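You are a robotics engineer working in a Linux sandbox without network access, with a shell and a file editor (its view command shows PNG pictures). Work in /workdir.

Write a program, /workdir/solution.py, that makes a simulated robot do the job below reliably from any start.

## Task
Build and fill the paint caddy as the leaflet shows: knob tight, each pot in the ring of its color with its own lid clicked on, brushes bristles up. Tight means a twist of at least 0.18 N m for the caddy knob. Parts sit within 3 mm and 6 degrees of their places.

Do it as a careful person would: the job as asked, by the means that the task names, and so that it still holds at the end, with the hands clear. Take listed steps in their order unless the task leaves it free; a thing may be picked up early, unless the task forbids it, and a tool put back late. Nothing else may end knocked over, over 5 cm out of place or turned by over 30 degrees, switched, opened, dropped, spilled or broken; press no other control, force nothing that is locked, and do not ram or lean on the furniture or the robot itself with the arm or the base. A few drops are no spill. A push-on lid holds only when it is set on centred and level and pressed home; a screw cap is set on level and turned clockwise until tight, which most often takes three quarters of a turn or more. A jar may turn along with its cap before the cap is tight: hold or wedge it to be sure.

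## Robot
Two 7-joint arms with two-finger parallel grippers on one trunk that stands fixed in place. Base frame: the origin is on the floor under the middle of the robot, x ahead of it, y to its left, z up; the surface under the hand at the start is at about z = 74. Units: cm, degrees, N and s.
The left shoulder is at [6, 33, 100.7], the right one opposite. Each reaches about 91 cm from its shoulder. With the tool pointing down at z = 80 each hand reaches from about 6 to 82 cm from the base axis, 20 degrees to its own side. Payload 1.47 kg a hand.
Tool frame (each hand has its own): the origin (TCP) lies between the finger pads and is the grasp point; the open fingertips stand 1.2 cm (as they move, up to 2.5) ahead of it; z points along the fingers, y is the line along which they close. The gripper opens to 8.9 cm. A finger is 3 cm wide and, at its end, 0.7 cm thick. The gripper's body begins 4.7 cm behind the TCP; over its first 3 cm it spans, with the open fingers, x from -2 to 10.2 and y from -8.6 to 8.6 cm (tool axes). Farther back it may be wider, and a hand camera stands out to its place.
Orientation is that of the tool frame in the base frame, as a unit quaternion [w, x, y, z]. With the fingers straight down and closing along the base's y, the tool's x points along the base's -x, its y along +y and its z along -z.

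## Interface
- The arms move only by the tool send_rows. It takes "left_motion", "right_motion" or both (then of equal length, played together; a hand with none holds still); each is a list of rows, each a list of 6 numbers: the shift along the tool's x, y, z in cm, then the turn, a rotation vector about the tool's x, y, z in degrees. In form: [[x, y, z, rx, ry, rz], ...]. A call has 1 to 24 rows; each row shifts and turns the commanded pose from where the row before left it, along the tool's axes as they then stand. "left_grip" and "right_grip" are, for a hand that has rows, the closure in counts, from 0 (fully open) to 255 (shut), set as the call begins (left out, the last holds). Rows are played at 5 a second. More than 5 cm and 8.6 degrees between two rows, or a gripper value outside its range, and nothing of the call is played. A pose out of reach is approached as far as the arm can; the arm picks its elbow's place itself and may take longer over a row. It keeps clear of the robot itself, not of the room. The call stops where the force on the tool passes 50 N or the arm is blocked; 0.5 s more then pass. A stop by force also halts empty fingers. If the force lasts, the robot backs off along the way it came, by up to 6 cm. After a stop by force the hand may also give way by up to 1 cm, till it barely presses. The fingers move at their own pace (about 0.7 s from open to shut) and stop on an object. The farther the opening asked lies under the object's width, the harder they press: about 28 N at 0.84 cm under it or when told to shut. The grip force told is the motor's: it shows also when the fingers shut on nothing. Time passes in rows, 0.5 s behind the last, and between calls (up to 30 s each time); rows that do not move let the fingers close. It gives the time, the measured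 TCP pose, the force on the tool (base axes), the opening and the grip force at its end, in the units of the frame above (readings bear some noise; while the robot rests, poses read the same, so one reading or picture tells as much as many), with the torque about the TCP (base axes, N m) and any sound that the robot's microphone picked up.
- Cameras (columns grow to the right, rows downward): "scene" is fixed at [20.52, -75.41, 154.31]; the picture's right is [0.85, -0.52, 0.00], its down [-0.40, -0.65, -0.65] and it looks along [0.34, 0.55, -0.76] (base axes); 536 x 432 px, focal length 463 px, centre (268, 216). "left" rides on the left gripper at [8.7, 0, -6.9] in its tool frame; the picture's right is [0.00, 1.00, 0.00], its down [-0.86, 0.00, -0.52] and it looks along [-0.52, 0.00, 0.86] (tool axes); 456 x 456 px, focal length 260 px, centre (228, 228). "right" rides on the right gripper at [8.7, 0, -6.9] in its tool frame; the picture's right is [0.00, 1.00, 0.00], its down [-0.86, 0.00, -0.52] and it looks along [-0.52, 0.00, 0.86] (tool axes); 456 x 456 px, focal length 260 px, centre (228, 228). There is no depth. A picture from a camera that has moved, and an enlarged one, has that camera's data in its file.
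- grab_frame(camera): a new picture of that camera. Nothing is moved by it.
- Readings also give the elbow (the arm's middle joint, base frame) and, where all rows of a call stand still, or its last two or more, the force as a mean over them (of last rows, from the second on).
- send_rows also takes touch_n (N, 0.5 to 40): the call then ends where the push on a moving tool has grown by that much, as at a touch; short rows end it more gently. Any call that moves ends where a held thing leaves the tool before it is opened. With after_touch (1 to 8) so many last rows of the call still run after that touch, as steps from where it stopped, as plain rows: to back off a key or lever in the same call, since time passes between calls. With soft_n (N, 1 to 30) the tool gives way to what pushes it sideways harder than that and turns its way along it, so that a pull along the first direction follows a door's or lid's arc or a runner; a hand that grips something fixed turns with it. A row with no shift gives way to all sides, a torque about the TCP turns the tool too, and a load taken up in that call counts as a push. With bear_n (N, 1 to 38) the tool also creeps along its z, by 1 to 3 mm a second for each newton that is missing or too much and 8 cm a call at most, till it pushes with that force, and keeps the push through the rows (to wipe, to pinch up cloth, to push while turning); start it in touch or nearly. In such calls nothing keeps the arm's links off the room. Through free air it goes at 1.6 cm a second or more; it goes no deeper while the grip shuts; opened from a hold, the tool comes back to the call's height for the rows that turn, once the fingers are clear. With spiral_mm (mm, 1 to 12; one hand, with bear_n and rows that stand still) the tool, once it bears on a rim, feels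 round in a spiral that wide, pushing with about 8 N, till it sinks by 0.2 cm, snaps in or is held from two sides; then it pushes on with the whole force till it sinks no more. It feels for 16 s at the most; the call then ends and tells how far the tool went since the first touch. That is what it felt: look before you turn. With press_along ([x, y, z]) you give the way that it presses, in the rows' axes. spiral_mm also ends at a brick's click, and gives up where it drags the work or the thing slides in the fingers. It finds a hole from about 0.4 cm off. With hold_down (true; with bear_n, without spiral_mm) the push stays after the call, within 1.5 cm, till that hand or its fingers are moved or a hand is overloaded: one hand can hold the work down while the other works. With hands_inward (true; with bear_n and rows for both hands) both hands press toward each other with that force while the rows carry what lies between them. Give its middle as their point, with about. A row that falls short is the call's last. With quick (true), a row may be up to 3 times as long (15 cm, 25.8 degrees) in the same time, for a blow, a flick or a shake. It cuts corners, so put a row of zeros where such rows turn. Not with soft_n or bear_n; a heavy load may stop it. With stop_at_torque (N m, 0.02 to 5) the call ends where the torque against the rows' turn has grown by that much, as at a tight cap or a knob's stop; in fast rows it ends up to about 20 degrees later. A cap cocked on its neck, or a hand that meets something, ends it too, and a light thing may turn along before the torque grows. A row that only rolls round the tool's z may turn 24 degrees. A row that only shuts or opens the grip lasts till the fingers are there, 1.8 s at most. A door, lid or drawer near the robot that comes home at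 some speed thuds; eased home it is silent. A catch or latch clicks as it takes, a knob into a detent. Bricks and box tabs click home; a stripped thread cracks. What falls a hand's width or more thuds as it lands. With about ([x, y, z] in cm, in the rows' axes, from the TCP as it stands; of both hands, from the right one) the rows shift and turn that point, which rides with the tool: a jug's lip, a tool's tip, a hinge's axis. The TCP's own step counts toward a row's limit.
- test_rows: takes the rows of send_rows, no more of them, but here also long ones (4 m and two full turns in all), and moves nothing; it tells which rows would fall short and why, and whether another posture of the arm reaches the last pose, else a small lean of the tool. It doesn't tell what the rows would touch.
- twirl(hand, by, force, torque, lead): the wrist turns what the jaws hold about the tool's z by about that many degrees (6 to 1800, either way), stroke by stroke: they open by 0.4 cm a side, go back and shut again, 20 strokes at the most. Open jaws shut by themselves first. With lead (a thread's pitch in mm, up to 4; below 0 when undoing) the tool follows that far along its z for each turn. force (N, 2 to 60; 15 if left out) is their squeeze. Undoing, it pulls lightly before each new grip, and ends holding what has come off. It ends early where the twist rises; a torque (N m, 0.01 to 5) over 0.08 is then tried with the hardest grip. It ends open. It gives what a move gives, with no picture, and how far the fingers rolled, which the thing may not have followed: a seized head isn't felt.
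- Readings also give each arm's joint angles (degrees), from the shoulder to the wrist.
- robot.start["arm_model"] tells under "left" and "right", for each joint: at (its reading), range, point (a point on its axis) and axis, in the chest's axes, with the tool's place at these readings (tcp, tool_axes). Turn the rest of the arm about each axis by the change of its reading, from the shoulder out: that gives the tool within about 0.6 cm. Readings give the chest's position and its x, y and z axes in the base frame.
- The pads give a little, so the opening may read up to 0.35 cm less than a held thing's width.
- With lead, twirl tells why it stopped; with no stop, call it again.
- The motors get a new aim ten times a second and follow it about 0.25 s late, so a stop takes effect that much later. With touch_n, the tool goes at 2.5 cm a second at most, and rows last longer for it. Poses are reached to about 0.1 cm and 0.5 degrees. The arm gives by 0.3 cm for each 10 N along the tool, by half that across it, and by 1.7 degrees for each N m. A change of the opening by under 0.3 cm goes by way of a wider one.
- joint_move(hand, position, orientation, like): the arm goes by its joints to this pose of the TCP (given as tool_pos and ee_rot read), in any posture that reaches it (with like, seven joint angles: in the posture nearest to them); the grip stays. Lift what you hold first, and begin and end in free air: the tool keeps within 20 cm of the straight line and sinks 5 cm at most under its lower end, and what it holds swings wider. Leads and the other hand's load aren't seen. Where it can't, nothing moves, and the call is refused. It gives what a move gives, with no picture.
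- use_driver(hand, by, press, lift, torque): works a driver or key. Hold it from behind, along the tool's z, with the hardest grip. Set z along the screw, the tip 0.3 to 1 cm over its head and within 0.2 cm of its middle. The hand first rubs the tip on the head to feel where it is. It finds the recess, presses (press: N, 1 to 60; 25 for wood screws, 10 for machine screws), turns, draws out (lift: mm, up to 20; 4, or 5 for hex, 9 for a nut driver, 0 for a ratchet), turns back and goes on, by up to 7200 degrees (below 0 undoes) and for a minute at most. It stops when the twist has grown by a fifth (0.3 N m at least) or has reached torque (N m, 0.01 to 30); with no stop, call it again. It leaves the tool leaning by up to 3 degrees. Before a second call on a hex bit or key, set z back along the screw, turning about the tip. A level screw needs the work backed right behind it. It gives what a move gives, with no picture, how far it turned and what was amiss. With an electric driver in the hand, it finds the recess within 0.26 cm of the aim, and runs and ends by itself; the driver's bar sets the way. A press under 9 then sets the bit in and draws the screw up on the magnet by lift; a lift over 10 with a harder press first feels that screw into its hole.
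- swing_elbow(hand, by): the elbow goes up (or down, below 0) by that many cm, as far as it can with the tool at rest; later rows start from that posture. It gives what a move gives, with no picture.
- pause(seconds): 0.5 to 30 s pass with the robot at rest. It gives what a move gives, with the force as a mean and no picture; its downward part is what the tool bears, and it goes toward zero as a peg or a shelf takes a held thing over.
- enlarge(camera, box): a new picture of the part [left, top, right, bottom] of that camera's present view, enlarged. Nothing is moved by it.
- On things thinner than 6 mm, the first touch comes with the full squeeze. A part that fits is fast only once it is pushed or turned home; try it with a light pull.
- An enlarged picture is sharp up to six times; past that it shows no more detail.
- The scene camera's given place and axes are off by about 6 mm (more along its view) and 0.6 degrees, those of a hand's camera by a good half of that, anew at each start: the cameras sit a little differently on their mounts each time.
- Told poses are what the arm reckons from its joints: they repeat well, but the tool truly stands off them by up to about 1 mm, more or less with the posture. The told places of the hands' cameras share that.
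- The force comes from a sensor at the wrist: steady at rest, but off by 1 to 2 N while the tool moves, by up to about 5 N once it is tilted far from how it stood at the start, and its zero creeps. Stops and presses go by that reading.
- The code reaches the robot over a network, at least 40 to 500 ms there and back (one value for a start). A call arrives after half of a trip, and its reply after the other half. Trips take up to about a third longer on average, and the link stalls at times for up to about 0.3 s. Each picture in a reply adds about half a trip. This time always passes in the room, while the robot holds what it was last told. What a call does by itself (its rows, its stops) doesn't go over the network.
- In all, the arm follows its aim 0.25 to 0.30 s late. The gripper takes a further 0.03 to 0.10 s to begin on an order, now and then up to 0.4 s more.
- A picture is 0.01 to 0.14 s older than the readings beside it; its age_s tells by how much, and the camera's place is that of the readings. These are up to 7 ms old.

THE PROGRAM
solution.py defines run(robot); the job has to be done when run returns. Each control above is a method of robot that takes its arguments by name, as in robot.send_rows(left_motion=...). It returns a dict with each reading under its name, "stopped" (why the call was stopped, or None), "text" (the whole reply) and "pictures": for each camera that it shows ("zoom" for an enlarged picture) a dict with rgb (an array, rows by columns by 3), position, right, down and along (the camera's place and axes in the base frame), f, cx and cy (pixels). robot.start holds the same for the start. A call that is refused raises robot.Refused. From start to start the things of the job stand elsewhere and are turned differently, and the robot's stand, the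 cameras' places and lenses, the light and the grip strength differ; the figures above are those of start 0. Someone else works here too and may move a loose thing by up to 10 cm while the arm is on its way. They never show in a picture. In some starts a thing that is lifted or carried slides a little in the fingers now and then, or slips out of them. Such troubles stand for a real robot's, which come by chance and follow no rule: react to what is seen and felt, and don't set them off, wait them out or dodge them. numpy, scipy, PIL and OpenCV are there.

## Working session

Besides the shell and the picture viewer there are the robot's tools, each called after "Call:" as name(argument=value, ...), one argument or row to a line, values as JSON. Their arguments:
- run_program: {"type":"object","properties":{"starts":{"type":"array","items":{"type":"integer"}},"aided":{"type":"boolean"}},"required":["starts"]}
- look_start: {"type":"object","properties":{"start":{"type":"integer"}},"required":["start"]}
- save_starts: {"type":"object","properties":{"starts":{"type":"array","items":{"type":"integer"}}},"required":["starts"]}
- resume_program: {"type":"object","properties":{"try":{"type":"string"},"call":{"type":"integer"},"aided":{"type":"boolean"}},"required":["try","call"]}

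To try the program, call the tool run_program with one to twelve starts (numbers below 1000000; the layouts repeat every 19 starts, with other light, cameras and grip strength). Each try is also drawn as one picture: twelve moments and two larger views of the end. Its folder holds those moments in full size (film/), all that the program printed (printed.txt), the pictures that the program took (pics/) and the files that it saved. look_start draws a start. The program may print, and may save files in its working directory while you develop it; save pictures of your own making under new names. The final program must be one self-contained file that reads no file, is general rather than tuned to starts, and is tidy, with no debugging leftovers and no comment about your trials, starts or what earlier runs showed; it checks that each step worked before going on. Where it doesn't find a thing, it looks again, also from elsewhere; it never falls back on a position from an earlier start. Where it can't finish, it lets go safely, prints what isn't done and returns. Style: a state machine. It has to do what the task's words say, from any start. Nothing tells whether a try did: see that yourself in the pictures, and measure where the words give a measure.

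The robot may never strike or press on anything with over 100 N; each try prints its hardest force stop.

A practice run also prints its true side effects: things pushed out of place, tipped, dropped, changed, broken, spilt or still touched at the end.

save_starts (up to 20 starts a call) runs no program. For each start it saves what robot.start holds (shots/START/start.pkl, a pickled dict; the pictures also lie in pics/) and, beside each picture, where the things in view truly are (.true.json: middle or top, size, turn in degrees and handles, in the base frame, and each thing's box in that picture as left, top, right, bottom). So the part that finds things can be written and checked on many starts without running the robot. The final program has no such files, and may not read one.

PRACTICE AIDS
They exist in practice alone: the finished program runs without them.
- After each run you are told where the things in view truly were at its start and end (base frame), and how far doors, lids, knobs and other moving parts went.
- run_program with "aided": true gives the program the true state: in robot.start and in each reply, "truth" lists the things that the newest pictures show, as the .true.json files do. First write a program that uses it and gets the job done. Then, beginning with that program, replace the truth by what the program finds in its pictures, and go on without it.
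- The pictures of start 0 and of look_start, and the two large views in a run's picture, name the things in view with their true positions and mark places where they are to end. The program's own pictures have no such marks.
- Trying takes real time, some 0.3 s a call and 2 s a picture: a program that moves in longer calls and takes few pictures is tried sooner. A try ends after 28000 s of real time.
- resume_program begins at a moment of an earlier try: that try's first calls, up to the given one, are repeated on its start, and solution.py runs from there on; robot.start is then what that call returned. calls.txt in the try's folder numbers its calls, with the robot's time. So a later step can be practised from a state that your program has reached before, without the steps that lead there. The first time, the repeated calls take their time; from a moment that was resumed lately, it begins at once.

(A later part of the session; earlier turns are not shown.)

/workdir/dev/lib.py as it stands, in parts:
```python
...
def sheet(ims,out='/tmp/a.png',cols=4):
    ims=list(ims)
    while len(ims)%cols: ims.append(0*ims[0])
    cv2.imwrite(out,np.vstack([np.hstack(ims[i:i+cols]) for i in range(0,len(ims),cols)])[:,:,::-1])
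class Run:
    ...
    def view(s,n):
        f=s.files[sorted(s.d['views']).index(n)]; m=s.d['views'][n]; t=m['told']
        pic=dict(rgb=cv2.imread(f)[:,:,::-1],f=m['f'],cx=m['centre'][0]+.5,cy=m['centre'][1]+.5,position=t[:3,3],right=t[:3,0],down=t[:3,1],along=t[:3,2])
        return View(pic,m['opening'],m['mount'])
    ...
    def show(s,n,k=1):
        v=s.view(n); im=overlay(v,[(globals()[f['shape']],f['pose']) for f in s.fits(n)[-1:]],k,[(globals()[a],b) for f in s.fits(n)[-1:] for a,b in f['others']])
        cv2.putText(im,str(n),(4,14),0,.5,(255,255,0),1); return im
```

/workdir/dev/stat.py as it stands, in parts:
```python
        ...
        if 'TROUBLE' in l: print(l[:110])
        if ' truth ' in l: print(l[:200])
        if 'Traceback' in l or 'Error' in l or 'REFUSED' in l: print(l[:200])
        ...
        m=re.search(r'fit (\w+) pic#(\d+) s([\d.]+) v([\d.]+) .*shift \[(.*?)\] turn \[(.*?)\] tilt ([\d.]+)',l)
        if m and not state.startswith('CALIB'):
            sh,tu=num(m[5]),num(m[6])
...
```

```bash
cd /workdir && cat /tmp/t4.txt; python3 dev/stat.py 017_start25 017_start16 017_start30 | cut -c1-220
```

```text
0 17 missing []
1 17 missing []
2 17 missing []
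3 17 missing []
10 18 missing []
11 18 missing []
13 18 missing []
14 18 missing []
15 18 missing []
17 18 missing []
4 18 missing []
5 19 missing []
6 18 missing []
7 18 missing []
8 18 missing []
9 18 missing []
== 017_start25
  73.9 CALIBRATE  J 41, -20, -49, 131, -16, 64, 22
 125.6 ALIGN grey spacer fit BASE 68 0.14 0.97 [ 0.    0.82 -0.  ] [ 0.    0.   -2.54]
 125.6 TROUBLE the base is not where it was | 0.4, -0.1, 0.2] | right_mean force: [-0.35, -0.1, 0.13] | right_
 125.6   truth {'name': 'spacer tube', 'centre': [60.3, -11.0, 93.1], 'size': [2.3, 2.2, 5.2], 'yaw': 122.0, 'tilt': 1, 'foot_top_z': [90.5, 95.7]}
125.6 FIND_BASE grey spacer
 132.5 FIND_BASE grey spacer fit BASE 72 0.92 0.94 [ 0.01 -0.06 -0.01] [-0.06  0.04  2.01]
220.4 JAM brown carrying grip
 252.1 ALIGN gold knob fit KNOB 148 0.57 1.00 [ 0.01 -0.01  0.01] [-0.36 -0.43 -0.  ]
 253.6 ALIGN gold knob fit KNOB 151 0.56 1.00 [-0.01  0.01 -0.01] [0.25 0.35 0.  ]
 321.1 twirl  p [53.47, -10.01, 90.54]   ['fingers rolled: 1080.0', 'strokes: 7']
 381.0 twirl  p [53.42, -10.02, 90.3]   ['fingers rolled: 900.0', 'strokes: 6']
 412.9 twirl  p [53.43, -10.02, 90.24]  the twist at the wrist rose to the torque asked for ['fingers rolled: 184.0', 'strokes: 4']
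 490.0 plan ('yellow pot', 'left', '5.6', '0', 'base')
 541.1 SLIDE ALIGN purple pot [ 0.06 -0.    0.44] [ 0.  0. -0.]
 768.1 CARRY orange lid heard thud
 768.1 TROUBLE the right hand did not get where it was sent (stopped in row 14 (right hand): the held thing le
 768.1 CARRY orange lid heard thud | stopped in row 14 (right hand): the held thing left the tool; the commanded pose is now the measured one
 768.1   truth {'name': 'orange pot lid', 'centre': [73.2, -45.4, 75.0], 'size': [4.1, 4.1, 1.2], 'yaw': 122.0, 'tilt': 168, 'foot_top_z': [73.8, 76.2]}
770.5 SEARCH orange lid
 791.4 SEARCH orange lid fit RACK 385 0.25 0.94 [0.12 0.07 0.05] [0.   0.   1.47]
 791.4 SEARCH orange lid fit RACK 385 0.22 0.81 [0.06 0.1  0.03] [0.   0.   1.54]
 791.4 SEARCH orange lid fit RACK 385 0.32 0.86 [ 0.2   0.65 -0.02] [ 0.    0.   -0.75]
 791.4 SEARCH orange lid fit RACK 388 0.37 0.94 [ 0.02 -0.62  0.01] [ 0.    0.   -2.28]
 791.4 SEARCH orange lid fit RACK 388 0.05 0.89 [ 0.6   0.42 -0.  ] [ 0.    0.   -0.11]
 791.4 SEARCH orange lid fit RACK 388 0.41 1.00 [ 0.41 -0.25 -0.05] [ 0.    0.   -3.18]
 791.4 SEARCH orange lid fit RACK 391 0.28 0.66 [-0.35  0.33 -0.09] [ 0.   0.  -1.2]
 791.4 SEARCH orange lid fit RACK 391 0.41 0.97 [-0.3   0.13 -0.06] [ 0.    0.   -1.26]
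 791.4   truth {'name': 'orange pot lid', 'centre': [73.0, -45.7, 74.6], 'size': [4.1, 4.1, 1.2], 'yaw': 115.0, 'tilt': 180, 'foot_top_z': [74.0, 75.1]}
 825.1 TROUBLE no hand can get at the orange lid | : [-0.4, -0.1, 0.4] | right_mean force: [-0.46, -0.3, 0.4] 
 825.1   truth {'name': 'orange pot lid', 'centre': [73.0, -45.7, 74.6], 'size': [4.1, 4.1, 1.2], 'yaw': 115.0, 'tilt': 180, 'foot_top_z': [74.0, 75.1]}
831.4 SEARCH orange lid
 852.0 SEARCH orange lid fit RACK 416 0.08 0.75 [ 0.33 -0.44  0.03] [ 0.    0.   -1.36]
 852.0 SEARCH orange lid fit RACK 416 0.37 0.64 [ 0.08 -0.15 -0.09] [ 0.    0.   -2.04]
 852.0 SEARCH orange lid fit RACK 416 0.06 0.43 [ 0.33 -0.24  0.02] [ 0.    0.   -2.63]
 852.0 SEARCH orange lid fit RACK 420 0.37 0.77 [ 0.1  -0.04  0.02] [ 0.    0.   -2.32]
 852.0 SEARCH orange lid fit RACK 420 0.23 0.84 [-0.16  0.83 -0.04] [0.   0.   1.46]
 852.0 SEARCH orange lid fit RACK 420 0.09 0.79 [0.6  0.55 0.02] [0.   0.   2.94]
 852.0 SEARCH orange lid fit RACK 425 0.52 0.86 [-0.41  0.55 -0.  ] [0.   0.   3.24]
 852.0 SEARCH orange lid fit RACK 425 0.52 0.84 [-0.63 -0.08 -0.06] [ 0.    0.   -2.35]
 852.0   truth {'name': 'orange pot lid', 'centre': [73.0, -45.7, 74.6], 'size': [4.1, 4.1, 1.2], 'yaw': 115.0, 'tilt': 180, 'foot_top_z': [74.0, 75.1]}
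 852.0 TROUBLE no hand can get at the orange lid | .494, 0.869, 0.0] | right_wrist_force: [-0.3, 0.0, -0.3] | 
 852.0   truth {'name': 'orange pot lid', 'centre': [73.0, -45.7, 74.6], 'size': [4.1, 4.1, 1.2], 'yaw': 115.0, 'tilt': 180, 'foot_top_z': [74.0, 75.1]}
861.0 SEARCH orange lid
 885.4 SEARCH orange lid fit RACK 432 0.37 0.65 [ 0.31  0.52 -0.01] [ 0.    0.   -2.29]
 885.4 SEARCH orange lid fit RACK 432 0.09 0.79 [-0.38 -0.06 -0.01] [ 0.    0.   -3.65]
 885.4 SEARCH orange lid fit RACK 432 0.04 0.97 [-0.34  0.39 -0.01] [0.   0.   0.31]
 885.4 SEARCH orange lid fit RACK 435 0.38 0.77 [ 0.06  0.44 -0.06] [ 0.    0.   -2.26]
 885.4 SEARCH orange lid fit RACK 435 0.09 0.82 [0.44 0.58 0.03] [0.   0.   2.93]
 885.4 SEARCH orange lid fit RACK 435 0.34 0.86 [-0.03  0.49 -0.01] [0.   0.   1.48]
 885.4 SEARCH orange lid fit RACK 439 0.59 0.94 [ 0.44  0.47 -0.12] [ 0.    0.   -2.37]
 885.4   truth {'name': 'orange pot lid', 'centre': [73.0, -45.7, 74.6], 'size': [4.1, 4.1, 1.2], 'yaw': 115.0, 'tilt': 180, 'foot_top_z': [74.0, 75.1]}
 885.4 TROUBLE no hand can get at the orange lid | 0.493, 0.87, -0.001] | right_wrist_force: [-0.3, -0.1, 0.6]
 885.4   truth {'name': 'orange pot lid', 'centre': [73.0, -45.7, 74.6], 'size': [4.1, 4.1, 1.2], 'yaw': 115.0, 'tilt': 180, 'foot_top_z': [74.0, 75.1]}
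894.1 SEARCH orange lid
 918.6 SEARCH orange lid fit RACK 446 0.36 0.65 [ 0.22 -0.23 -0.13] [ 0.    0.   -3.26]
 918.6 SEARCH orange lid fit RACK 446 0.10 0.77 [-0.2  -0.08  0.01] [ 0.    0.   -2.58]
 918.6 SEARCH orange lid fit RACK 446 0.03 0.47 [ 0.04 -0.    0.01] [ 0.    0.   -3.23]
 918.6 SEARCH orange lid fit RACK 450 0.39 0.77 [0.03 0.22 0.  ] [ 0.    0.   -2.12]
 918.6 SEARCH orange lid fit RACK 450 0.10 0.91 [0.08 0.65 0.  ] [0.  0.  3.1]
 918.6 SEARCH orange lid fit RACK 450 0.26 0.93 [-0.01  0.54 -0.01] [ 0.    0.   -1.98]
 918.6 SEARCH orange lid fit RACK 453 0.51 0.85 [ 0.07  0.69 -0.03] [0.   0.   1.86]
 918.6 SEARCH orange lid fit RACK 453 0.29 0.88 [-0.06  0.35 -0.06] [0.   0.   2.22]
 918.6   truth {'name': 'orange pot lid', 'centre': [73.0, -45.7, 74.6], 'size': [4.1, 4.1, 1.2], 'yaw': 115.0, 'tilt': 180, 'foot_top_z': [74.0, 75.1]}
 918.6 TROUBLE no hand can get at the orange lid | [-0.2, 0.1, 0.4] | right_mean force: [-0.22, 0.17, 0.36] | 
 918.6   truth {'name': 'orange pot lid', 'centre': [73.0, -45.7, 74.6], 'size': [4.1, 4.1, 1.2], 'yaw': 115.0, 'tilt': 180, 'foot_top_z': [74.0, 75.1]}
926.3 SEARCH orange lid
 948.5 SEARCH orange lid fit RACK 458 0.08 0.66 [0.38 0.13 0.02] [ 0.    0.   -2.71]
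 948.5 SEARCH orange lid fit RACK 458 0.35 0.67 [-0.02  0.3  -0.01] [ 0.    0.   -2.11]
 948.5 SEARCH orange lid fit RACK 458 0.05 0.77 [ 0.2   0.5  -0.02] [0.   0.   3.18]
 948.5 SEARCH orange lid fit RACK 461 0.36 0.77 [ 0.16 -0.18 -0.  ] [ 0.    0.   -2.27]
 948.5 SEARCH orange lid fit RACK 461 0.32 0.84 [ 0.06  0.76 -0.04] [0.   0.   1.67]
 948.5 SEARCH orange lid fit RACK 461 0.27 0.93 [-0.09  0.69  0.08] [ 0.   0.  -3.2]
 948.5 SEARCH orange lid fit RACK 464 0.53 0.85 [-0.12  0.66  0.  ] [0.   0.   0.55]
 948.5 SEARCH orange lid fit RACK 464 0.55 0.87 [-0.66 -0.86 -0.08] [ 0.    0.   -2.48]
 948.5   truth {'name': 'orange pot lid', 'centre': [73.0, -45.7, 74.6], 'size': [4.1, 4.1, 1.2], 'yaw': 115.0, 'tilt': 180, 'foot_top_z': [74.0, 75.1]}
 948.5 TROUBLE no hand can get at the orange lid |  [-0.5, 0.1, 0.4] | right_mean force: [-0.43, 0.04, 0.45] |
 948.5   truth {'name': 'orange pot lid', 'centre': [73.0, -45.7, 74.6], 'size': [4.1, 4.1, 1.2], 'yaw': 115.0, 'tilt': 180, 'foot_top_z': [74.0, 75.1]}
955.9 SEARCH orange lid
 978.4 SEARCH orange lid fit RACK 469 0.09 0.78 [-0.22 -0.06  0.  ] [ 0.    0.   -3.05]
 978.4 SEARCH orange lid fit RACK 469 0.36 0.65 [0.14 0.12 0.  ] [ 0.    0.   -1.08]
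 978.4 SEARCH orange lid fit RACK 469 0.06 0.97 [-0.32  0.35 -0.02] [ 0.    0.   -0.18]
 978.4 SEARCH orange lid fit RACK 472 0.39 0.77 [ 0.13  0.02 -0.02] [ 0.    0.   -2.31]
 978.4 SEARCH orange lid fit RACK 472 0.34 0.85 [ 0.04  0.72 -0.03] [0.   0.   1.49]
 978.4 SEARCH orange lid fit RACK 472 0.09 0.76 [0.52 0.44 0.07] [0.  0.  2.7]
 978.4 SEARCH orange lid fit RACK 475 0.52 0.85 [-0.45  0.59 -0.02] [0.   0.   3.22]
 978.4 SEARCH orange lid fit RACK 475 0.28 0.89 [ 0.   -0.13  0.  ] [0.   0.   1.41]
 978.4   truth {'name': 'orange pot lid', 'centre': [73.0, -45.7, 74.6], 'size': [4.1, 4.1, 1.2], 'yaw': 115.0, 'tilt': 180, 'foot_top_z': [74.0, 75.1]}
 978.4 TROUBLE no hand can get at the orange lid | -0.2, -0.1, 0.5] | right_mean force: [-0.18, -0.18, 0.27] |
 978.4   truth {'name': 'orange pot lid', 'centre': [73.0, -45.7, 74.6], 'size': [4.1, 4.1, 1.2], 'yaw': 115.0, 'tilt': 180, 'foot_top_z': [74.0, 75.1]}
986.9 SEARCH orange lid
1009.1 SEARCH orange lid fit RACK 481 0.38 0.65 [ 0.16  0.48 -0.06] [ 0.    0.   -0.03]
1009.1 SEARCH orange lid fit RACK 481 0.08 0.72 [ 0.07  0.27 -0.01] [ 0.    0.   -0.45]
1009.1 SEARCH orange lid fit RACK 481 0.19 0.93 [ 0.    0.62 -0.05] [0.   0.   1.73]
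1009.1 SEARCH orange lid fit RACK 484 0.40 0.77 [ 0.18 -0.06 -0.02] [ 0.    0.   -2.17]
1009.1 SEARCH orange lid fit RACK 484 0.08 0.99 [-0.32  0.51  0.06] [0.   0.   3.08]
1009.1 SEARCH orange lid fit RACK 484 0.34 0.85 [ 0.09  0.67 -0.04] [0.   0.   1.54]
1009.1 SEARCH orange lid fit RACK 487 0.52 0.85 [-0.36  0.63  0.06] [0.   0.   0.74]
1009.1 SEARCH orange lid fit RACK 487 0.49 0.86 [-0.45 -0.85 -0.09] [ 0.    0.   -3.82]
1009.1   truth {'name': 'orange pot lid', 'centre': [73.0, -45.7, 74.6], 'size': [4.1, 4.1, 1.2], 'yaw': 115.0, 'tilt': 180, 'foot_top_z': [74.0, 75.1]}
1009.1 TROUBLE no hand can get at the orange lid |  [-0.6, 0.0, 0.4] | right_mean force: [-0.65, -0.06, 0.23] 
1009.1   truth {'name': 'orange pot lid', 'centre': [73.0, -45.7, 74.6], 'size': [4.1, 4.1, 1.2], 'yaw': 115.0, 'tilt': 180, 'foot_top_z': [74.0, 75.1]}
snaps 5 swings 12 joint moves 3
== 017_start16
 307.6 twirl  p [57.27, 4.09, 90.86]   ['fingers rolled: 1070.0', 'strokes: 7']
 369.4 twirl  p [57.26, 4.04, 90.63]   ['fingers rolled: 890.0', 'strokes: 6']
 415.1 twirl  p [57.26, 4.05, 90.59]  the twist at the wrist rose to the torque asked for ['fingers rolled: 386.0', 'strokes: 5']
 860.1 CHECK teal brush fit BRUSH 422 0.88 0.74 [0.19 0.04 0.28] [ 0.05 -0.21  0.  ]
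 880.1 SLIDE ALIGN teal brush [ 0.13 -0.   -0.17] [0.02 0.26 0.  ]
 893.8 CHECK teal brush fit BRUSH 443 0.93 0.75 [0.14 0.01 0.21] [0.02 0.01 0.  ]
 916.0 SLIDE ALIGN teal brush [-0.76  0.06 -0.26] [-0.24 -4.13 -0.01]
 917.6 SLIDE ALIGN teal brush [0.58 0.03 0.24] [-0.13  3.05  0.  ]
 929.7 CHECK teal brush fit BRUSH 464 0.93 0.55 [ 0.12 -0.04  0.23] [ 0.07  0.26 -0.  ]
 949.1 SLIDE ALIGN teal brush [-0.27  0.01 -0.17] [-0.01 -1.71 -0.  ]
 950.8 SLIDE ALIGN teal brush [-0.15  0.01 -0.23] [-0.06 -1.48 -0.  ]
961.3 JAM teal brush
 961.3 SLIDE ALIGN teal brush [-0.48 -0.05  0.15] [ 0.25 -1.59  0.  ]
 963.0 SLIDE ALIGN teal brush [ 0.18 -0.02  0.03] [0.11 0.79 0.  ]
 975.0 CHECK teal brush fit BRUSH 493 0.86 0.57 [ 0.1  -0.12  0.39] [-0.09  0.37  0.  ]
 995.7 INSPECT teal brush fit LID 496 0.89 0.80 [ 0.07  0.02 -0.03] [-2.18  0.41 -0.  ]
snaps 6 swings 12 joint moves 2
== 017_start30
 230.5 SLIDE ALIGN brown carrying grip [0.07 0.03 0.17] [ 0. -0. -0.]
 345.3 twirl  p [61.64, 0.94, 90.74]   ['fingers rolled: 1060.0', 'strokes: 7']
 405.1 twirl  p [61.65, 0.97, 90.71]   ['fingers rolled: 900.0', 'strokes: 6']
 438.7 twirl  p [61.6, 1.0, 90.79]  the twist at the wrist rose to the torque asked for ['fingers rolled: 206.0', 'strokes: 4']
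548.8 REPLAN purple pot
 563.5 CARRY purple pot heard thud
 563.5 TROUBLE the left hand did not get where it was sent (stopped in row 9 (left hand): the held thing left 
 563.5 CARRY purple pot heard thud | stopped in row 9 (left hand): the held thing left the tool; the commanded pose is now the measured one
 563.5   truth {'name': 'purple paint pot', 'centre': [48.9, 17.0, 75.8], 'size': [3.6, 3.6, 3.8], 'yaw': -127.0, 'tilt': 90, 'foot_top_z': [73.3, 78.3]}
567.0 SEARCH purple pot
 587.8 SEARCH purple pot fit RACK 228 0.22 0.70 [ 0.58 -0.2  -0.01] [0.   0.   1.08]
 587.8 SEARCH purple pot fit RACK 228 0.27 0.71 [-0.1  -0.57 -0.02] [ 0.    0.   -1.76]
 587.8 SEARCH purple pot fit RACK 228 0.27 0.68 [ 0.21 -0.39 -0.01] [ 0.    0.   -2.89]
 587.8 SEARCH purple pot fit RACK 231 0.05 0.99 [ 0.05 -0.35  0.  ] [0.   0.   0.74]
 587.8 SEARCH purple pot fit RACK 231 0.05 0.72 [-0.03  0.31 -0.  ] [0.   0.   2.53]
 587.8 SEARCH purple pot fit RACK 231 0.13 1.00 [-0.23  0.04  0.03] [0.   0.   0.18]
 587.8 SEARCH purple pot fit RACK 235 0.46 0.55 [-0.24 -0.38 -0.07] [0.   0.   1.44]
 587.8 SEARCH purple pot fit RACK 235 0.04 0.99 [ 0.29 -0.29 -0.05] [ 0.    0.   -0.83]
 587.8 SEARCH purple pot fit RACK 235 0.10 0.97 [-0.37 -0.33  0.05] [0.   0.   1.67]
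 587.8   truth {'name': 'purple paint pot', 'centre': [48.9, 17.0, 75.8], 'size': [3.6, 3.6, 3.8], 'yaw': -127.0, 'tilt': 90, 'foot_top_z': [73.3, 78.3]}
 587.8 plan ('purple pot', 'left', '8.5', '60', 'table')
 648.4 TROUBLE the left hand did not get where it was sent (stopped in row 12 (left hand): the held thing left
 648.4   truth {'name': 'purple paint pot', 'centre': [41.7, 5.5, 75.9], 'size': [3.6, 3.6, 3.8], 'yaw': 52.0, 'tilt': 0, 'foot_top_z': [74.0, 77.8]}
652.0 SEARCH purple pot
 675.1 SEARCH purple pot J -16, 3, 51, 116, -2, 63, 112
 677.0 SEARCH purple pot fit RACK 270 0.32 1.00 [-0.33 -0.69  0.01] [ 0.    0.   -2.72]
 677.0 SEARCH purple pot fit RACK 270 0.07 0.95 [ 0.52 -0.05 -0.03] [0.  0.  2.2]
 677.0 SEARCH purple pot fit RACK 270 0.34 1.00 [0.63 0.16 0.07] [ 0.    0.   -0.09]
 677.0 SEARCH purple pot fit RACK 275 0.09 0.83 [-0.03 -0.41  0.01] [ 0.    0.   -3.46]
 677.0 SEARCH purple pot fit RACK 275 0.07 0.88 [0.61 0.19 0.02] [0.  0.  1.4]
 677.0 SEARCH purple pot fit RACK 275 0.09 0.93 [ 0.34 -0.67 -0.02] [0.  0.  2.5]
 677.0 SEARCH purple pot fit RACK 280 0.33 0.79 [-0.07  0.06 -0.06] [ 0.    0.   -3.23]
 677.0 SEARCH purple pot fit RACK 280 0.36 0.65 [-0.33 -0.42  0.04] [ 0.    0.   -0.68]
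 677.0 SEARCH purple pot fit RACK 280 0.35 0.69 [-0.35  0.51  0.03] [ 0.    0.   -0.64]
 677.0   truth {'name': 'purple paint pot', 'centre': [41.7, 5.5, 75.9], 'size': [3.6, 3.6, 3.8], 'yaw': 52.0, 'tilt': 0, 'foot_top_z': [74.0, 77.8]}
 687.1 APPROACH purple pot J -16, 3, 51, 116, -2, 63, 112
 766.5 plan ('green pot', 'left', '6.6', '50', 'base')
 787.7 CARRY green pot J -11, 72, 51, 57, 2, 65, -95
 789.1 SLIDE ALIGN green pot [ 0.39 -0.01  0.46] [-0.    9.63  0.  ]
801.1 JAM green pot
809.3 JAM green pot
 817.5 TROUBLE the green pot does not go into its place | e: [-0.3, 0.1, 0.1] | right_mean force: [-0.22, 0.04
 817.5   truth {'name': 'green paint pot', 'centre': [69.0, 1.3, 81.4], 'size': [3.6, 3.6, 3.8], 'yaw': -24.0, 'tilt': 10, 'foot_top_z': [79.2, 83.6]}
 817.5   truth {'name': 'green pot lid', 'centre': [44.4, -43.1, 74.6], 'size': [4.1, 4.1, 1.2], 'yaw': -13.0, 'tilt': 0, 'foot_top_z': [74.0, 75.1]}
 834.3 RELEASE green pot J -4, 9, 48, 165, 17, -33, -14
 836.8 APPROACH green pot J -4, 9, 48, 165, 17, -33, -14
1017.6 SLIDE ALIGN orange lid [-0.1   0.02  0.15] [ 0. -0.  0.]
1120.9 SLIDE ALIGN teal brush [ 0.04 -0.05 -0.2 ] [ 0.31 -0.45  0.  ]
1136.0 CHECK teal brush fit BRUSH 548 0.87 0.74 [0.16 0.06 0.49] [ 0.02  0.36 -0.  ]
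1171.8 CHECK teal brush fit BRUSH 569 0.92 0.75 [ 0.17 -0.01  0.28] [-0.01  0.29  0.  ]
1208.5 CHECK teal brush fit BRUSH 590 0.86 0.53 [0.1  0.05 0.28] [ 0.02  0.36 -0.  ]
1229.2 SLIDE ALIGN teal brush [-0.4   0.01 -0.1 ] [ 0.05 -1.81  0.  ]
1243.6 CHECK teal brush fit BRUSH 610 0.85 0.54 [ 0.09 -0.    0.27] [ 0.05  0.49 -0.  ]
1263.2 INSPECT teal brush fit KNOB 612 0.46 0.86 [ 0.05 -0.06 -0.83] [0.63 0.91 0.  ]
1263.2 INSPECT teal brush fit BRUSH 612 0.84 0.57 [-0.08  0.04  0.24] [-0.12  0.34 -0.  ]
1263.2 INSPECT teal brush fit BRUSH 612 0.86 0.77 [-0.04  0.3   0.01] [0.98 0.37 0.  ]
1263.2 SEARCH gold knob
1288.8 SEARCH gold knob fit RACK 621 0.19 0.92 [ 0.2  -0.37  0.03] [0.   0.   3.31]
1288.8 SEARCH gold knob fit RACK 621 0.15 0.82 [0.4  0.35 0.01] [0.   0.   3.49]
1288.8 SEARCH gold knob fit RACK 621 0.50 1.00 [ 0.25 -0.06 -0.16] [0.   0.   0.41]
1288.8 SEARCH gold knob fit RACK 624 0.09 0.90 [-0.57  0.21  0.01] [ 0.    0.   -3.21]
1288.8 SEARCH gold knob fit RACK 624 0.09 0.92 [ 0.07 -0.37  0.01] [0.   0.   3.71]
1288.8 SEARCH gold knob fit RACK 624 0.16 0.89 [-0.1   0.35  0.05] [ 0.    0.   -2.95]
1288.8 SEARCH gold knob fit RACK 627 0.51 1.00 [-0.08 -0.08 -0.08] [ 0.    0.   -0.97]
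1288.8 SEARCH gold knob fit RACK 627 0.20 0.71 [ 0.14 -0.22  0.02] [0.   0.   0.14]
1288.8 SEARCH gold knob fit RACK 627 0.19 0.71 [ 0.64 -0.26  0.01] [0.  0.  0.1]
1320.5 INSPECT gold knob fit KNOB 631 0.74 0.95 [ 0.08 -0.05 -0.11] [-0.78 -2.05 -0.  ]
1320.5 INSPECT gold knob fit BRUSH 631 0.83 0.57 [-0.1   0.04  0.24] [-0.05  0.42  0.  ]
1320.5 INSPECT gold knob fit BRUSH 631 0.83 0.76 [-0.02  0.25  0.2 ] [0.56 0.26 0.  ]
snaps 6 swings 35 joint moves 2
```

```bash
cd /workdir && python3 dev/stat.py 017_start18 | cut -c1-200; grep -h "mount cost" runs/017_*/log.txt
```

```text
== 017_start18
   5.6 SURVEY  J 83, -21, -48, 112, -16, 83, -141
 359.8 twirl  p [59.03, 2.6, 90.48]   ['fingers rolled: 1080.0', 'strokes: 7']
 420.6 twirl  p [59.03, 2.59, 90.3]   ['fingers rolled: 900.0', 'strokes: 6']
 453.8 twirl  p [59.03, 2.59, 90.27]  the twist at the wrist rose to the torque asked for ['fingers rolled: 183.0', 'strokes: 4']
 579.0 GRASP orange pot fit POT 204 0.06 1.00 [-0.77 -0.16 -0.  ] [0. 0. 0.]
579.0 SEARCH orange pot
 587.7   truth {'name': 'orange paint pot', 'centre': [76.9, 22.4, 75.9], 'size': [3.6, 3.6, 3.8], 'yaw': -169.0, 'tilt': 0, 'foot_top_z': [74.0, 77.8]}
 587.7   truth {'name': 'orange pot lid', 'centre': [37.5, -11.5, 74.6], 'size': [4.1, 4.1, 1.2], 'yaw': 56.0, 'tilt': 0, 'foot_top_z': [74.0, 75.1]}
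 793.7 SLIDE ALIGN yellow lid [-0.12 -0.01  0.13] [ 0. -0. -0.]
 995.0 SLIDE ALIGN teal brush [ 0.15  0.01 -0.32] [-0.04 -0.65 -0.  ]
1008.1 JAM teal brush
1024.5 JAM teal brush
1024.5 SLIDE ALIGN teal brush [-0.05 -0.04  0.23] [ 0.19  0.74 -0.  ]
1042.3 CHECK teal brush fit BRUSH 441 0.86 0.72 [ 0.17 -0.07  0.28] [-0.14 -0.01 -0.  ]
1084.1 CHECK teal brush fit BRUSH 462 0.93 0.74 [0.08 0.08 0.38] [0.03 0.38 0.  ]
1113.0 SLIDE ALIGN teal brush [-0.36  0.01 -0.01] [-0.07 -1.67 -0.  ]
1131.1 CHECK teal brush fit BRUSH 484 0.90 0.56 [-0.    0.09  0.23] [ 0.01  0.46 -0.  ]
1154.2 SLIDE ALIGN teal brush [-0.17 -0.02  0.23] [0.03 0.26 0.  ]
1157.3 SLIDE ALIGN teal brush [-0.39  0.02 -0.43] [-0.07 -3.07 -0.  ]
1160.5 SLIDE ALIGN teal brush [-0.18 -0.01 -0.44] [ 0.05 -2.27  0.  ]
1173.4 JAM teal brush
1173.4 SLIDE ALIGN teal brush [-0.1  -0.   -0.29] [-0.09 -1.61 -0.  ]
1176.5 SLIDE ALIGN teal brush [-0.25  0.01 -0.16] [-0.04 -1.46 -0.  ]
1182.7 TROUBLE the teal brush does not go into its place |  [0.6, -1.0, -0.2] | right_mean force: [0.19, -0.98
1182.7   truth {'name': 'brush holder', 'centre': [59.0, 2.5, 81.9], 'size': [6.8, 6.8, 1.8], 'yaw': -1.0, 'tilt': 0, 'foot_top_z': [81.0, 82.8]}
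1182.7   truth {'name': 'chubby brush', 'centre': [61.4, 4.7, 84.3], 'size': [1.3, 1.3, 17.1], 'yaw': 75.0, 'tilt': 0, 'foot_top_z': [75.8, 92.9]}
1182.7   truth {'name': 'chubby brush', 'centre': [61.3, 0.3, 84.3], 'size': [1.3, 1.3, 17.1], 'yaw': 69.0, 'tilt': 0, 'foot_top_z': [75.8, 92.9]}
1182.7   truth {'name': 'chubby brush', 'centre': [56.9, 4.8, 84.3], 'size': [1.3, 1.3, 17.1], 'yaw': 124.0, 'tilt': 0, 'foot_top_z': [75.8, 92.9]}
1182.7   truth {'name': 'chubby brush', 'centre': [56.6, 0.1, 91.7], 'size': [1.3, 1.3, 17.1], 'yaw': -38.0, 'tilt': 7, 'foot_top_z': [83.1, 100.3]}
1190.2 SLIDE ALIGN teal brush [ 0.27  0.   -0.21] [0.07 0.22 0.  ]
1194.2 SLIDE ALIGN teal brush [ 0.1  -0.02  0.23] [ 0.04  1.21 -0.  ]
1199.7 JAM teal brush
1199.7 SLIDE ALIGN teal brush [0.39 0.01 0.48] [ 0.12  3.76 -0.  ]
1202.9 SLIDE ALIGN teal brush [0.26 0.   0.12] [-0.01  1.56  0.  ]
1211.6 JAM teal brush
1220.6 TROUBLE the teal brush does not go into its place | e: [0.6, -0.7, -0.2] | right_mean force: [0.48, -0.
1220.6   truth {'name': 'brush holder', 'centre': [59.0, 2.5, 81.9], 'size': [6.8, 6.8, 1.8], 'yaw': -1.0, 'tilt': 0, 'foot_top_z': [81.0, 82.8]}
1220.6   truth {'name': 'chubby brush', 'centre': [61.3, 0.3, 84.3], 'size': [1.3, 1.3, 17.1], 'yaw': 69.0, 'tilt': 0, 'foot_top_z': [75.8, 92.9]}
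1220.6   truth {'name': 'chubby brush', 'centre': [56.9, 4.8, 84.3], 'size': [1.3, 1.3, 17.1], 'yaw': 124.0, 'tilt': 0, 'foot_top_z': [75.8, 92.9]}
1220.6   truth {'name': 'chubby brush', 'centre': [59.2, -31.1, 89.6], 'size': [1.3, 1.3, 17.1], 'yaw': -83.0, 'tilt': 0, 'foot_top_z': [81.0, 98.1]}
1220.6   truth {'name': 'brush block', 'centre': [61.4, -23.6, 76.3], 'size': [22.0, 5.0, 4.6], 'yaw': -107.0, 'tilt': 0, 'foot_top_z': [74.0, 78.6]}
1227.7 SLIDE ALIGN teal brush [-0.46 -0.03 -0.42] [ 0.11 -3.49  0.  ]
1238.9 JAM teal brush
1238.9 SLIDE ALIGN teal brush [ 0.49 -0.    0.1 ] [-0.09  2.18  0.  ]
1241.3 SLIDE ALIGN teal brush [-0.16  0.05  0.77] [-0.04  1.27  0.  ]
1244.7 SLIDE ALIGN teal brush [-0.45  0.22  0.9 ] [ 0.05 -2.71  0.  ]
1244.7 TROUBLE the teal brush keeps sliding in the fingers | e: [0.3, -0.7, -0.3] | right_mean force: [0.43, -
1244.7   truth {'name': 'brush holder', 'centre': [59.0, 2.5, 81.9], 'size': [6.8, 6.8, 1.8], 'yaw': -1.0, 'tilt': 0, 'foot_top_z': [81.0, 82.8]}
1244.7   truth {'name': 'chubby brush', 'centre': [61.3, 0.3, 84.3], 'size': [1.3, 1.3, 17.1], 'yaw': 69.0, 'tilt': 0, 'foot_top_z': [75.8, 92.9]}
1244.7   truth {'name': 'chubby brush', 'centre': [56.9, 4.8, 84.3], 'size': [1.3, 1.3, 17.1], 'yaw': 124.0, 'tilt': 0, 'foot_top_z': [75.8, 92.9]}
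1244.7   truth {'name': 'chubby brush', 'centre': [59.3, -31.0, 89.8], 'size': [1.3, 1.3, 17.1], 'yaw': -8.0, 'tilt': 1, 'foot_top_z': [81.3, 98.4]}
1244.7   truth {'name': 'brush block', 'centre': [61.4, -23.6, 76.3], 'size': [22.0, 5.0, 4.6], 'yaw': -107.0, 'tilt': 0, 'foot_top_z': [74.0, 78.6]}
1256.2 ALIGN teal brush fit BRUSH 560 0.35 0.70 [-0.81  1.74 -2.21] [ 3.72  0.83 -0.01]
1256.2 ALIGN teal brush fit BRUSH 560 0.27 1.00 [-3.2  12.09 -0.29] [39.71  9.15 -0.14]
1258.6 ALIGN teal brush fit BRUSH 562 0.37 0.66 [-0.76  1.56 -2.21] [ 2.97  0.63 -0.  ]
1258.6 ALIGN teal brush fit BRUSH 562 0.41 0.97 [-3.25 12.03 -0.12] [39.02  9.12 -0.1 ]
1266.0 JAM teal brush
1267.6 ALIGN teal brush fit BRUSH 567 0.42 0.71 [-0.75  1.65 -2.23] [ 3.    0.59 -0.  ]
1267.6 ALIGN teal brush fit BRUSH 567 0.38 0.65 [-0.59  0.63 -3.47] [-3.41 -0.72  0.01]
1269.9 ALIGN teal brush fit BRUSH 569 0.43 0.66 [-0.7   1.29 -2.12] [ 1.86  0.39 -0.  ]
1269.9 ALIGN teal brush fit BRUSH 569 0.45 0.60 [-0.94  2.31 -3.17] [ 2.47  0.56 -0.01]
1277.3 JAM teal brush
1279.0 ALIGN teal brush fit BRUSH 574 0.38 0.70 [-0.8   1.59 -2.24] [ 3.02  0.7  -0.01]
1279.0 ALIGN teal brush fit BRUSH 574 0.42 0.72 [-0.59  0.75 -4.38] [-0.06 -0.05  0.  ]
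1281.3 ALIGN teal brush fit BRUSH 576 0.41 0.69 [-0.48  0.38 -3.34] [ 0.06 -0.05  0.01]
1281.3 ALIGN teal brush fit BRUSH 576 0.39 0.62 [-0.59  0.77 -3.47] [-2.85 -0.65 -0.  ]
1288.8 JAM teal brush
1290.4 ALIGN teal brush fit BRUSH 581 0.46 0.75 [-0.46  0.26 -3.34] [-0.26 -0.08  0.  ]
1290.4 ALIGN teal brush fit BRUSH 581 0.43 0.72 [-0.56  0.6  -4.35] [-0.57 -0.14  0.  ]
1292.8 ALIGN teal brush fit BRUSH 583 0.42 0.68 [-0.53  0.39 -3.3 ] [ 0.24  0.05 -0.  ]
1292.8 ALIGN teal brush fit BRUSH 583 0.41 0.62 [-0.58  0.71 -3.5 ] [-3.18 -0.68  0.  ]
1300.3 TROUBLE the teal brush does not go into its place | [0.6, -0.8, -0.2] | right_mean force: [0.39, -0.84,
1300.3   truth {'name': 'brush holder', 'centre': [59.0, 2.5, 81.9], 'size': [6.8, 6.8, 1.8], 'yaw': -1.0, 'tilt': 0, 'foot_top_z': [81.0, 82.8]}
1300.3   truth {'name': 'chubby brush', 'centre': [61.3, 0.3, 84.3], 'size': [1.3, 1.3, 17.1], 'yaw': 69.0, 'tilt': 0, 'foot_top_z': [75.8, 92.9]}
1300.3   truth {'name': 'chubby brush', 'centre': [56.9, 4.8, 84.3], 'size': [1.3, 1.3, 17.1], 'yaw': 124.0, 'tilt': 0, 'foot_top_z': [75.8, 92.9]}
1300.3   truth {'name': 'chubby brush', 'centre': [59.4, -31.0, 91.0], 'size': [1.3, 1.3, 17.1], 'yaw': -158.0, 'tilt': 3, 'foot_top_z': [82.4, 99.5]}
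1300.3   truth {'name': 'brush block', 'centre': [61.4, -23.6, 76.3], 'size': [22.0, 5.0, 4.6], 'yaw': -107.0, 'tilt': 0, 'foot_top_z': [74.0, 78.6]}
1312.6 ALIGN teal brush fit BRUSH 591 0.24 0.72 [ 1.06 -1.15 -2.68] [-2.36 -1.29 -0.  ]
1312.6 ALIGN teal brush fit BRUSH 591 0.31 0.68 [ 0.58 -0.4  -3.43] [3.29 1.84 0.01]
1315.0 ALIGN teal brush fit BRUSH 593 0.27 0.65 [ 1.36 -1.73 -2.77] [-4.32 -2.25 -0.03]
1315.0 ALIGN teal brush fit BRUSH 593 0.27 0.63 [ 1.29 -1.61 -4.12] [-1.18 -0.6  -0.  ]
1322.4 JAM teal brush
1324.0 ALIGN teal brush fit BRUSH 598 0.22 0.75 [ 1.76 -2.44 -2.8 ] [-7.12 -3.77 -0.05]
1324.0 ALIGN teal brush fit BRUSH 598 0.11 0.98 [  5.77 -10.11  -0.85] [-32.82 -17.4   -0.26]
1326.4 ALIGN teal brush fit BRUSH 600 0.25 0.66 [ 1.28 -1.59 -2.7 ] [-4.03 -2.13  0.01]
1326.4 ALIGN teal brush fit BRUSH 600 0.23 0.99 [  6.   -10.39  -0.6 ] [-34.1  -18.19   0.09]
1333.8 JAM teal brush
1335.4 ALIGN teal brush fit BRUSH 605 0.24 0.75 [ 1.89 -2.65 -2.14] [-7.46 -4.01 -0.06]
1335.4 ALIGN teal brush fit BRUSH 605 0.44 0.99 [  6.18 -10.92   0.13] [-35.39 -18.75  -0.31]
1337.8 ALIGN teal brush fit BRUSH 607 0.24 0.65 [ 1.7  -2.34 -2.54] [-6.3  -3.38  0.  ]
1337.8 ALIGN teal brush fit BRUSH 607 0.31 0.63 [ 5.28 -9.14  0.15] [-2.791e+01 -1.478e+01 -1.000e-02]
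1345.3 JAM teal brush
1346.8 ALIGN teal brush fit BRUSH 612 0.21 0.72 [ 1.85 -2.49 -2.11] [-6.78 -3.7  -0.03]
1346.8 ALIGN teal brush fit BRUSH 612 0.24 0.99 [  6.02 -10.46  -0.63] [-34.11 -18.19  -0.14]
1349.2 ALIGN teal brush fit BRUSH 614 0.21 0.68 [ 1.81 -2.54 -2.06] [-7.13 -3.76 -0.02]
1349.2 ALIGN teal brush fit BRUSH 614 0.30 0.63 [ 4.8  -8.42 -0.3 ] [-24.96 -12.97  -0.06]
1356.7 TROUBLE the teal brush does not go into its place | e: [0.4, -0.8, -0.1] | right_mean force: [0.3, -0.9
1356.7   truth {'name': 'brush holder', 'centre': [59.0, 2.5, 81.9], 'size': [6.8, 6.8, 1.8], 'yaw': -1.0, 'tilt': 0, 'foot_top_z': [81.0, 82.8]}
1356.7   truth {'name': 'chubby brush', 'centre': [61.3, 0.3, 84.3], 'size': [1.3, 1.3, 17.1], 'yaw': 69.0, 'tilt': 0, 'foot_top_z': [75.8, 92.9]}
1356.7   truth {'name': 'chubby brush', 'centre': [56.9, 4.8, 84.3], 'size': [1.3, 1.3, 17.1], 'yaw': 124.0, 'tilt': 0, 'foot_top_z': [75.8, 92.9]}
1356.7   truth {'name': 'chubby brush', 'centre': [59.1, -31.2, 90.9], 'size': [1.3, 1.3, 17.1], 'yaw': 38.0, 'tilt': 4, 'foot_top_z': [82.3, 99.4]}
1356.7   truth {'name': 'brush block', 'centre': [61.4, -23.6, 76.3], 'size': [22.0, 5.0, 4.6], 'yaw': -107.0, 'tilt': 0, 'foot_top_z': [74.0, 78.6]}
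1370.4 ALIGN teal brush fit BRUSH 622 0.12 0.71 [-1.08 -0.96 -2.2 ] [-6.55  4.08  0.01]
1370.4 ALIGN teal brush fit BRUSH 622 0.29 0.62 [4.91 8.52 0.43] [ 24.04 -15.22  -0.04]
1372.8 ALIGN teal brush fit BRUSH 624 0.16 0.81 [-0.58 -0.06 -2.9 ] [ 0.05  0.07 -0.01]
1372.8 ALIGN teal brush fit BRUSH 624 0.33 0.99 [ 6.18 10.51 -0.19] [ 33.22 -20.89  -0.11]
1407.6 SLIDE ALIGN teal brush [ 0.25  0.08 -0.57] [-0.22 -0.77 -0.  ]
1412.0 SLIDE ALIGN teal brush [-0.22  0.01 -0.15] [-0.04 -1.48 -0.  ]
1415.1 SLIDE ALIGN teal brush [-1.43 -0.03  0.07] [ 0.09 -6.72  0.01]
1418.5 SLIDE ALIGN teal brush [ 0.72 -0.02  0.24] [ 0.06  4.11 -0.  ]
1421.6 SLIDE ALIGN teal brush [-0.18 -0.01  0.32] [-0.08  0.29 -0.  ]
1429.2 JAM teal brush
1429.2 SLIDE ALIGN teal brush [-0.71  0.04 -0.21] [-0.23 -4.07 -0.01]
1432.2 SLIDE ALIGN teal brush [ 0.76 -0.02  0.17] [ 0.08  4.15 -0.  ]
1439.7 TROUBLE the teal brush does not go into its place | : [0.5, -1.0, 0.0] | right_mean force: [0.35, -1.09
1439.7   truth {'name': 'brush holder', 'centre': [59.0, 2.5, 81.9], 'size': [6.8, 6.8, 1.8], 'yaw': -1.0, 'tilt': 0, 'foot_top_z': [81.0, 82.8]}
1439.7   truth {'name': 'chubby brush', 'centre': [61.4, 4.7, 84.3], 'size': [1.3, 1.3, 17.1], 'yaw': 75.0, 'tilt': 0, 'foot_top_z': [75.8, 92.9]}
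1439.7   truth {'name': 'chubby brush', 'centre': [61.3, 0.3, 84.3], 'size': [1.3, 1.3, 17.1], 'yaw': 69.0, 'tilt': 0, 'foot_top_z': [75.8, 92.9]}
1439.7   truth {'name': 'chubby brush', 'centre': [56.9, 4.8, 84.3], 'size': [1.3, 1.3, 17.1], 'yaw': 124.0, 'tilt': 0, 'foot_top_z': [75.8, 92.9]}
1439.7   truth {'name': 'chubby brush', 'centre': [56.9, 0.1, 92.7], 'size': [1.3, 1.3, 17.1], 'yaw': -58.0, 'tilt': 5, 'foot_top_z': [84.1, 101.2]}
1449.4 SLIDE ALIGN teal brush [0.91 0.04 0.2 ] [-0.13  5.22  0.  ]
1466.4 plan ('teal brush', 'right', '6.2', '0', 'base')
1489.4 SLIDE ALIGN teal brush [-0.02 -0.   -0.27] [-0.04 -0.97 -0.  ]
1492.5 SLIDE ALIGN teal brush [ 0.23 -0.03 -0.22] [ 0.18 -0.    0.  ]
1505.6 JAM teal brush
1505.6 SLIDE ALIGN teal brush [-0.02  0.01  0.2 ] [-0.06  0.61 -0.  ]
1523.3 CHECK teal brush fit BRUSH 704 0.87 0.59 [0.15 0.01 0.44] [ 0.09  0.39 -0.  ]
snaps 6 swings 11 joint moves 2
  70.4       mount cost 2.3 25
 101.2       mount cost 2.4 25
  84.0       mount cost 6.8 25
 120.5       mount cost 3.0 25
  66.7       mount cost 2.8 25
  99.7       mount cost 1.2 25
  74.3       mount cost 4.3 25
 107.5       mount cost 3.6 25
```

```bash
cd /workdir && sed -i "s/if m and not state.startswith('CALIB'):/if m and not state.startswith(('CALIB','SEARCH')):/; s/if ' truth ' in l: print(l\[:200\])/if ' truth ' in l and 'brush' not in l: print(re.sub(r\"'size.*'yaw\",'yaw',l)[:150])/" dev/stat.py && cat dev/v.py && awk '$1>1140 && $1<1178' runs/017_start18/log.txt | grep -E "plan|BRUSH" | cut -c1-150; grep -E "plan teal" runs/017_*/log.txt | cut -c1-130;  awk '$1>785 && $1<803' runs/017_start30/log.txt | grep -E "POT" | cut -c1-150
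```

```text
exec(open('/workdir/dev/lib.py').read())
r=Run(sys.argv[1]); ims=[r.show(int(n)) for n in sys.argv[2:]]
sheet(ims,cols=min(len(ims),3))
1140.9       fit BRUSH pic#488 s0.92 v0.74 at [ 59.09 -31.53  74.61] shift [0.17 0.03 0.01] turn [-0.05 -0.48 -0.  ] tilt 0.5
1154.2       fit BRUSH pic#493 s0.82 v0.92 at [56.59  0.13 84.1 ] shift [-0.13 -0.1  -0.23] turn [ 0.2  -0.17 -0.  ] tilt 0.3
1157.3       fit BRUSH pic#496 s0.84 v0.82 at [56.44 -0.04 82.95] shift [-0.27 -0.28  0.43] turn [-2.2   2.15  0.01] tilt 2.8
1160.5       fit BRUSH pic#498 s0.85 v0.95 at [56.6   0.1  84.66] shift [-0.15 -0.13  0.43] turn [-1.53  1.67  0.  ] tilt 2.5
1163.7       fit BRUSH pic#500 s0.85 v0.95 at [56.66  0.12 84.24] shift [-0.07 -0.07  0.06] turn [-0.35  0.45  0.  ] tilt 0.7
1166.9       fit BRUSH pic#503 s0.82 v0.85 at [56.64  0.11 82.58] shift [-0.05 -0.04 -0.06] turn [-0.03  0.06  0.  ] tilt 0.2
1173.4       fit BRUSH pic#508 s0.83 v0.93 at [56.76  0.28 84.4 ] shift [-0.1  -0.09  0.28] turn [-1.19  1.09 -0.02] tilt 1.7
1176.5       fit BRUSH pic#511 s0.80 v0.93 at [56.48 -0.03 82.78] shift [-0.19 -0.19  0.13] turn [-1.04  1.02 -0.  ] tilt 1.6
runs/017_start16/log.txt: 827.2   plan teal brush right cost 3.1 lean 10 at [ 61.79 -16.18  74.6 ] tilt 0 yaw 51 -> 42 base cpu 1.
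runs/017_start16/log.txt: 860.1   plan teal brush right cost 2.3 lean 0 at [ 61.64 -21.68  74.6 ] tilt 0 yaw 36 -> -48 base cpu 0.
runs/017_start16/log.txt: 893.8   plan teal brush right cost 2.6 lean 0 at [ 61.49 -27.18  74.6 ] tilt 0 yaw -39 -> -48 base cpu 0
runs/017_start16/log.txt: 929.7   plan teal brush right cost 2.0 lean 0 at [ 61.34 -32.68  74.6 ] tilt 0 yaw -2 -> 42 base cpu 0.4
runs/017_start18/log.txt: 968.6   plan teal brush right cost 3.0 lean 10 at [ 64.15 -15.37  74.6 ] tilt 0 yaw 43 -> 44 base cpu 0.
runs/017_start18/log.txt:1042.3   plan teal brush right cost 2.3 lean 0 at [ 62.54 -20.63  74.6 ] tilt 0 yaw 28 -> -46 base cpu 0.
runs/017_start18/log.txt:1084.1   plan teal brush right cost 2.5 lean 0 at [ 60.93 -25.89  74.6 ] tilt 0 yaw 43 -> -46 base cpu 0.
runs/017_start18/log.txt:1131.1   plan teal brush right cost 1.9 lean 0 at [ 59.33 -31.15  74.6 ] tilt 0 yaw 6 -> 44 base cpu 0.5
runs/017_start18/log.txt:1385.6   plan teal brush right cost 5.3 lean 0 at [ 59.33 -31.15  74.6 ] tilt 0 yaw -122 -> 44 base cpu 0
runs/017_start18/log.txt:1466.4   plan teal brush right cost 6.2 lean 0 at [ 59.33 -31.15  74.6 ] tilt 0 yaw -122 -> 59 base cpu 1
runs/017_start30/log.txt:1100.6   plan teal brush right cost 3.1 lean 10 at [ 69.96 -19.68  74.6 ] tilt 0 yaw 53 -> 44 base cpu 0.
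runs/017_start30/log.txt:1136.0   plan teal brush right cost 2.8 lean 0 at [ 69.97 -25.18  74.6 ] tilt 0 yaw 38 -> -46 base cpu 0.
runs/017_start30/log.txt:1171.8   plan teal brush right cost 2.7 lean 0 at [ 69.98 -30.68  74.6 ] tilt 0 yaw -37 -> -46 base cpu 0
runs/017_start30/log.txt:1208.5   plan teal brush right cost 2.1 lean 0 at [ 69.99 -36.18  74.6 ] tilt 0 yaw 0 -> 44 base cpu 0.4
 789.1       fit POT pic#337 s0.94 v1.00 at [68.95  0.24 79.52] shift [-0.16 -0.58  0.01] turn [-9.26  2.64  0.01] tilt 9.7
 793.1       fit POT pic#340 s0.94 v1.00 at [69.04  0.77 79.45] shift [-0.01 -0.04  0.  ] turn [-0.65  0.19 -0.01] tilt 0.7
 795.1       fit POT pic#343 s0.95 v1.00 at [69.02  0.92 77.88] shift [-0.   -0.01  0.  ] turn [-0.17  0.05 -0.  ] tilt 0.3
 801.1       fit POT pic#348 s0.95 v1.00 at [69.02  0.95 79.44] shift [-0.01 -0.04  0.  ] turn [-0.63  0.17 -0.  ] tilt 0.5
```

```bash
cd /workdir && python3 - <<'EOF'
exec(open('/workdir/dev/lib.py').read())
r=Run('017_start18'); q=Run('017_start30')
sheet([r.view(493).rgb,r.show(496),r.show(511),q.view(337).rgb,q.show(337),q.show(612)],cols=3)
EOF
```

```text
(no output)
```

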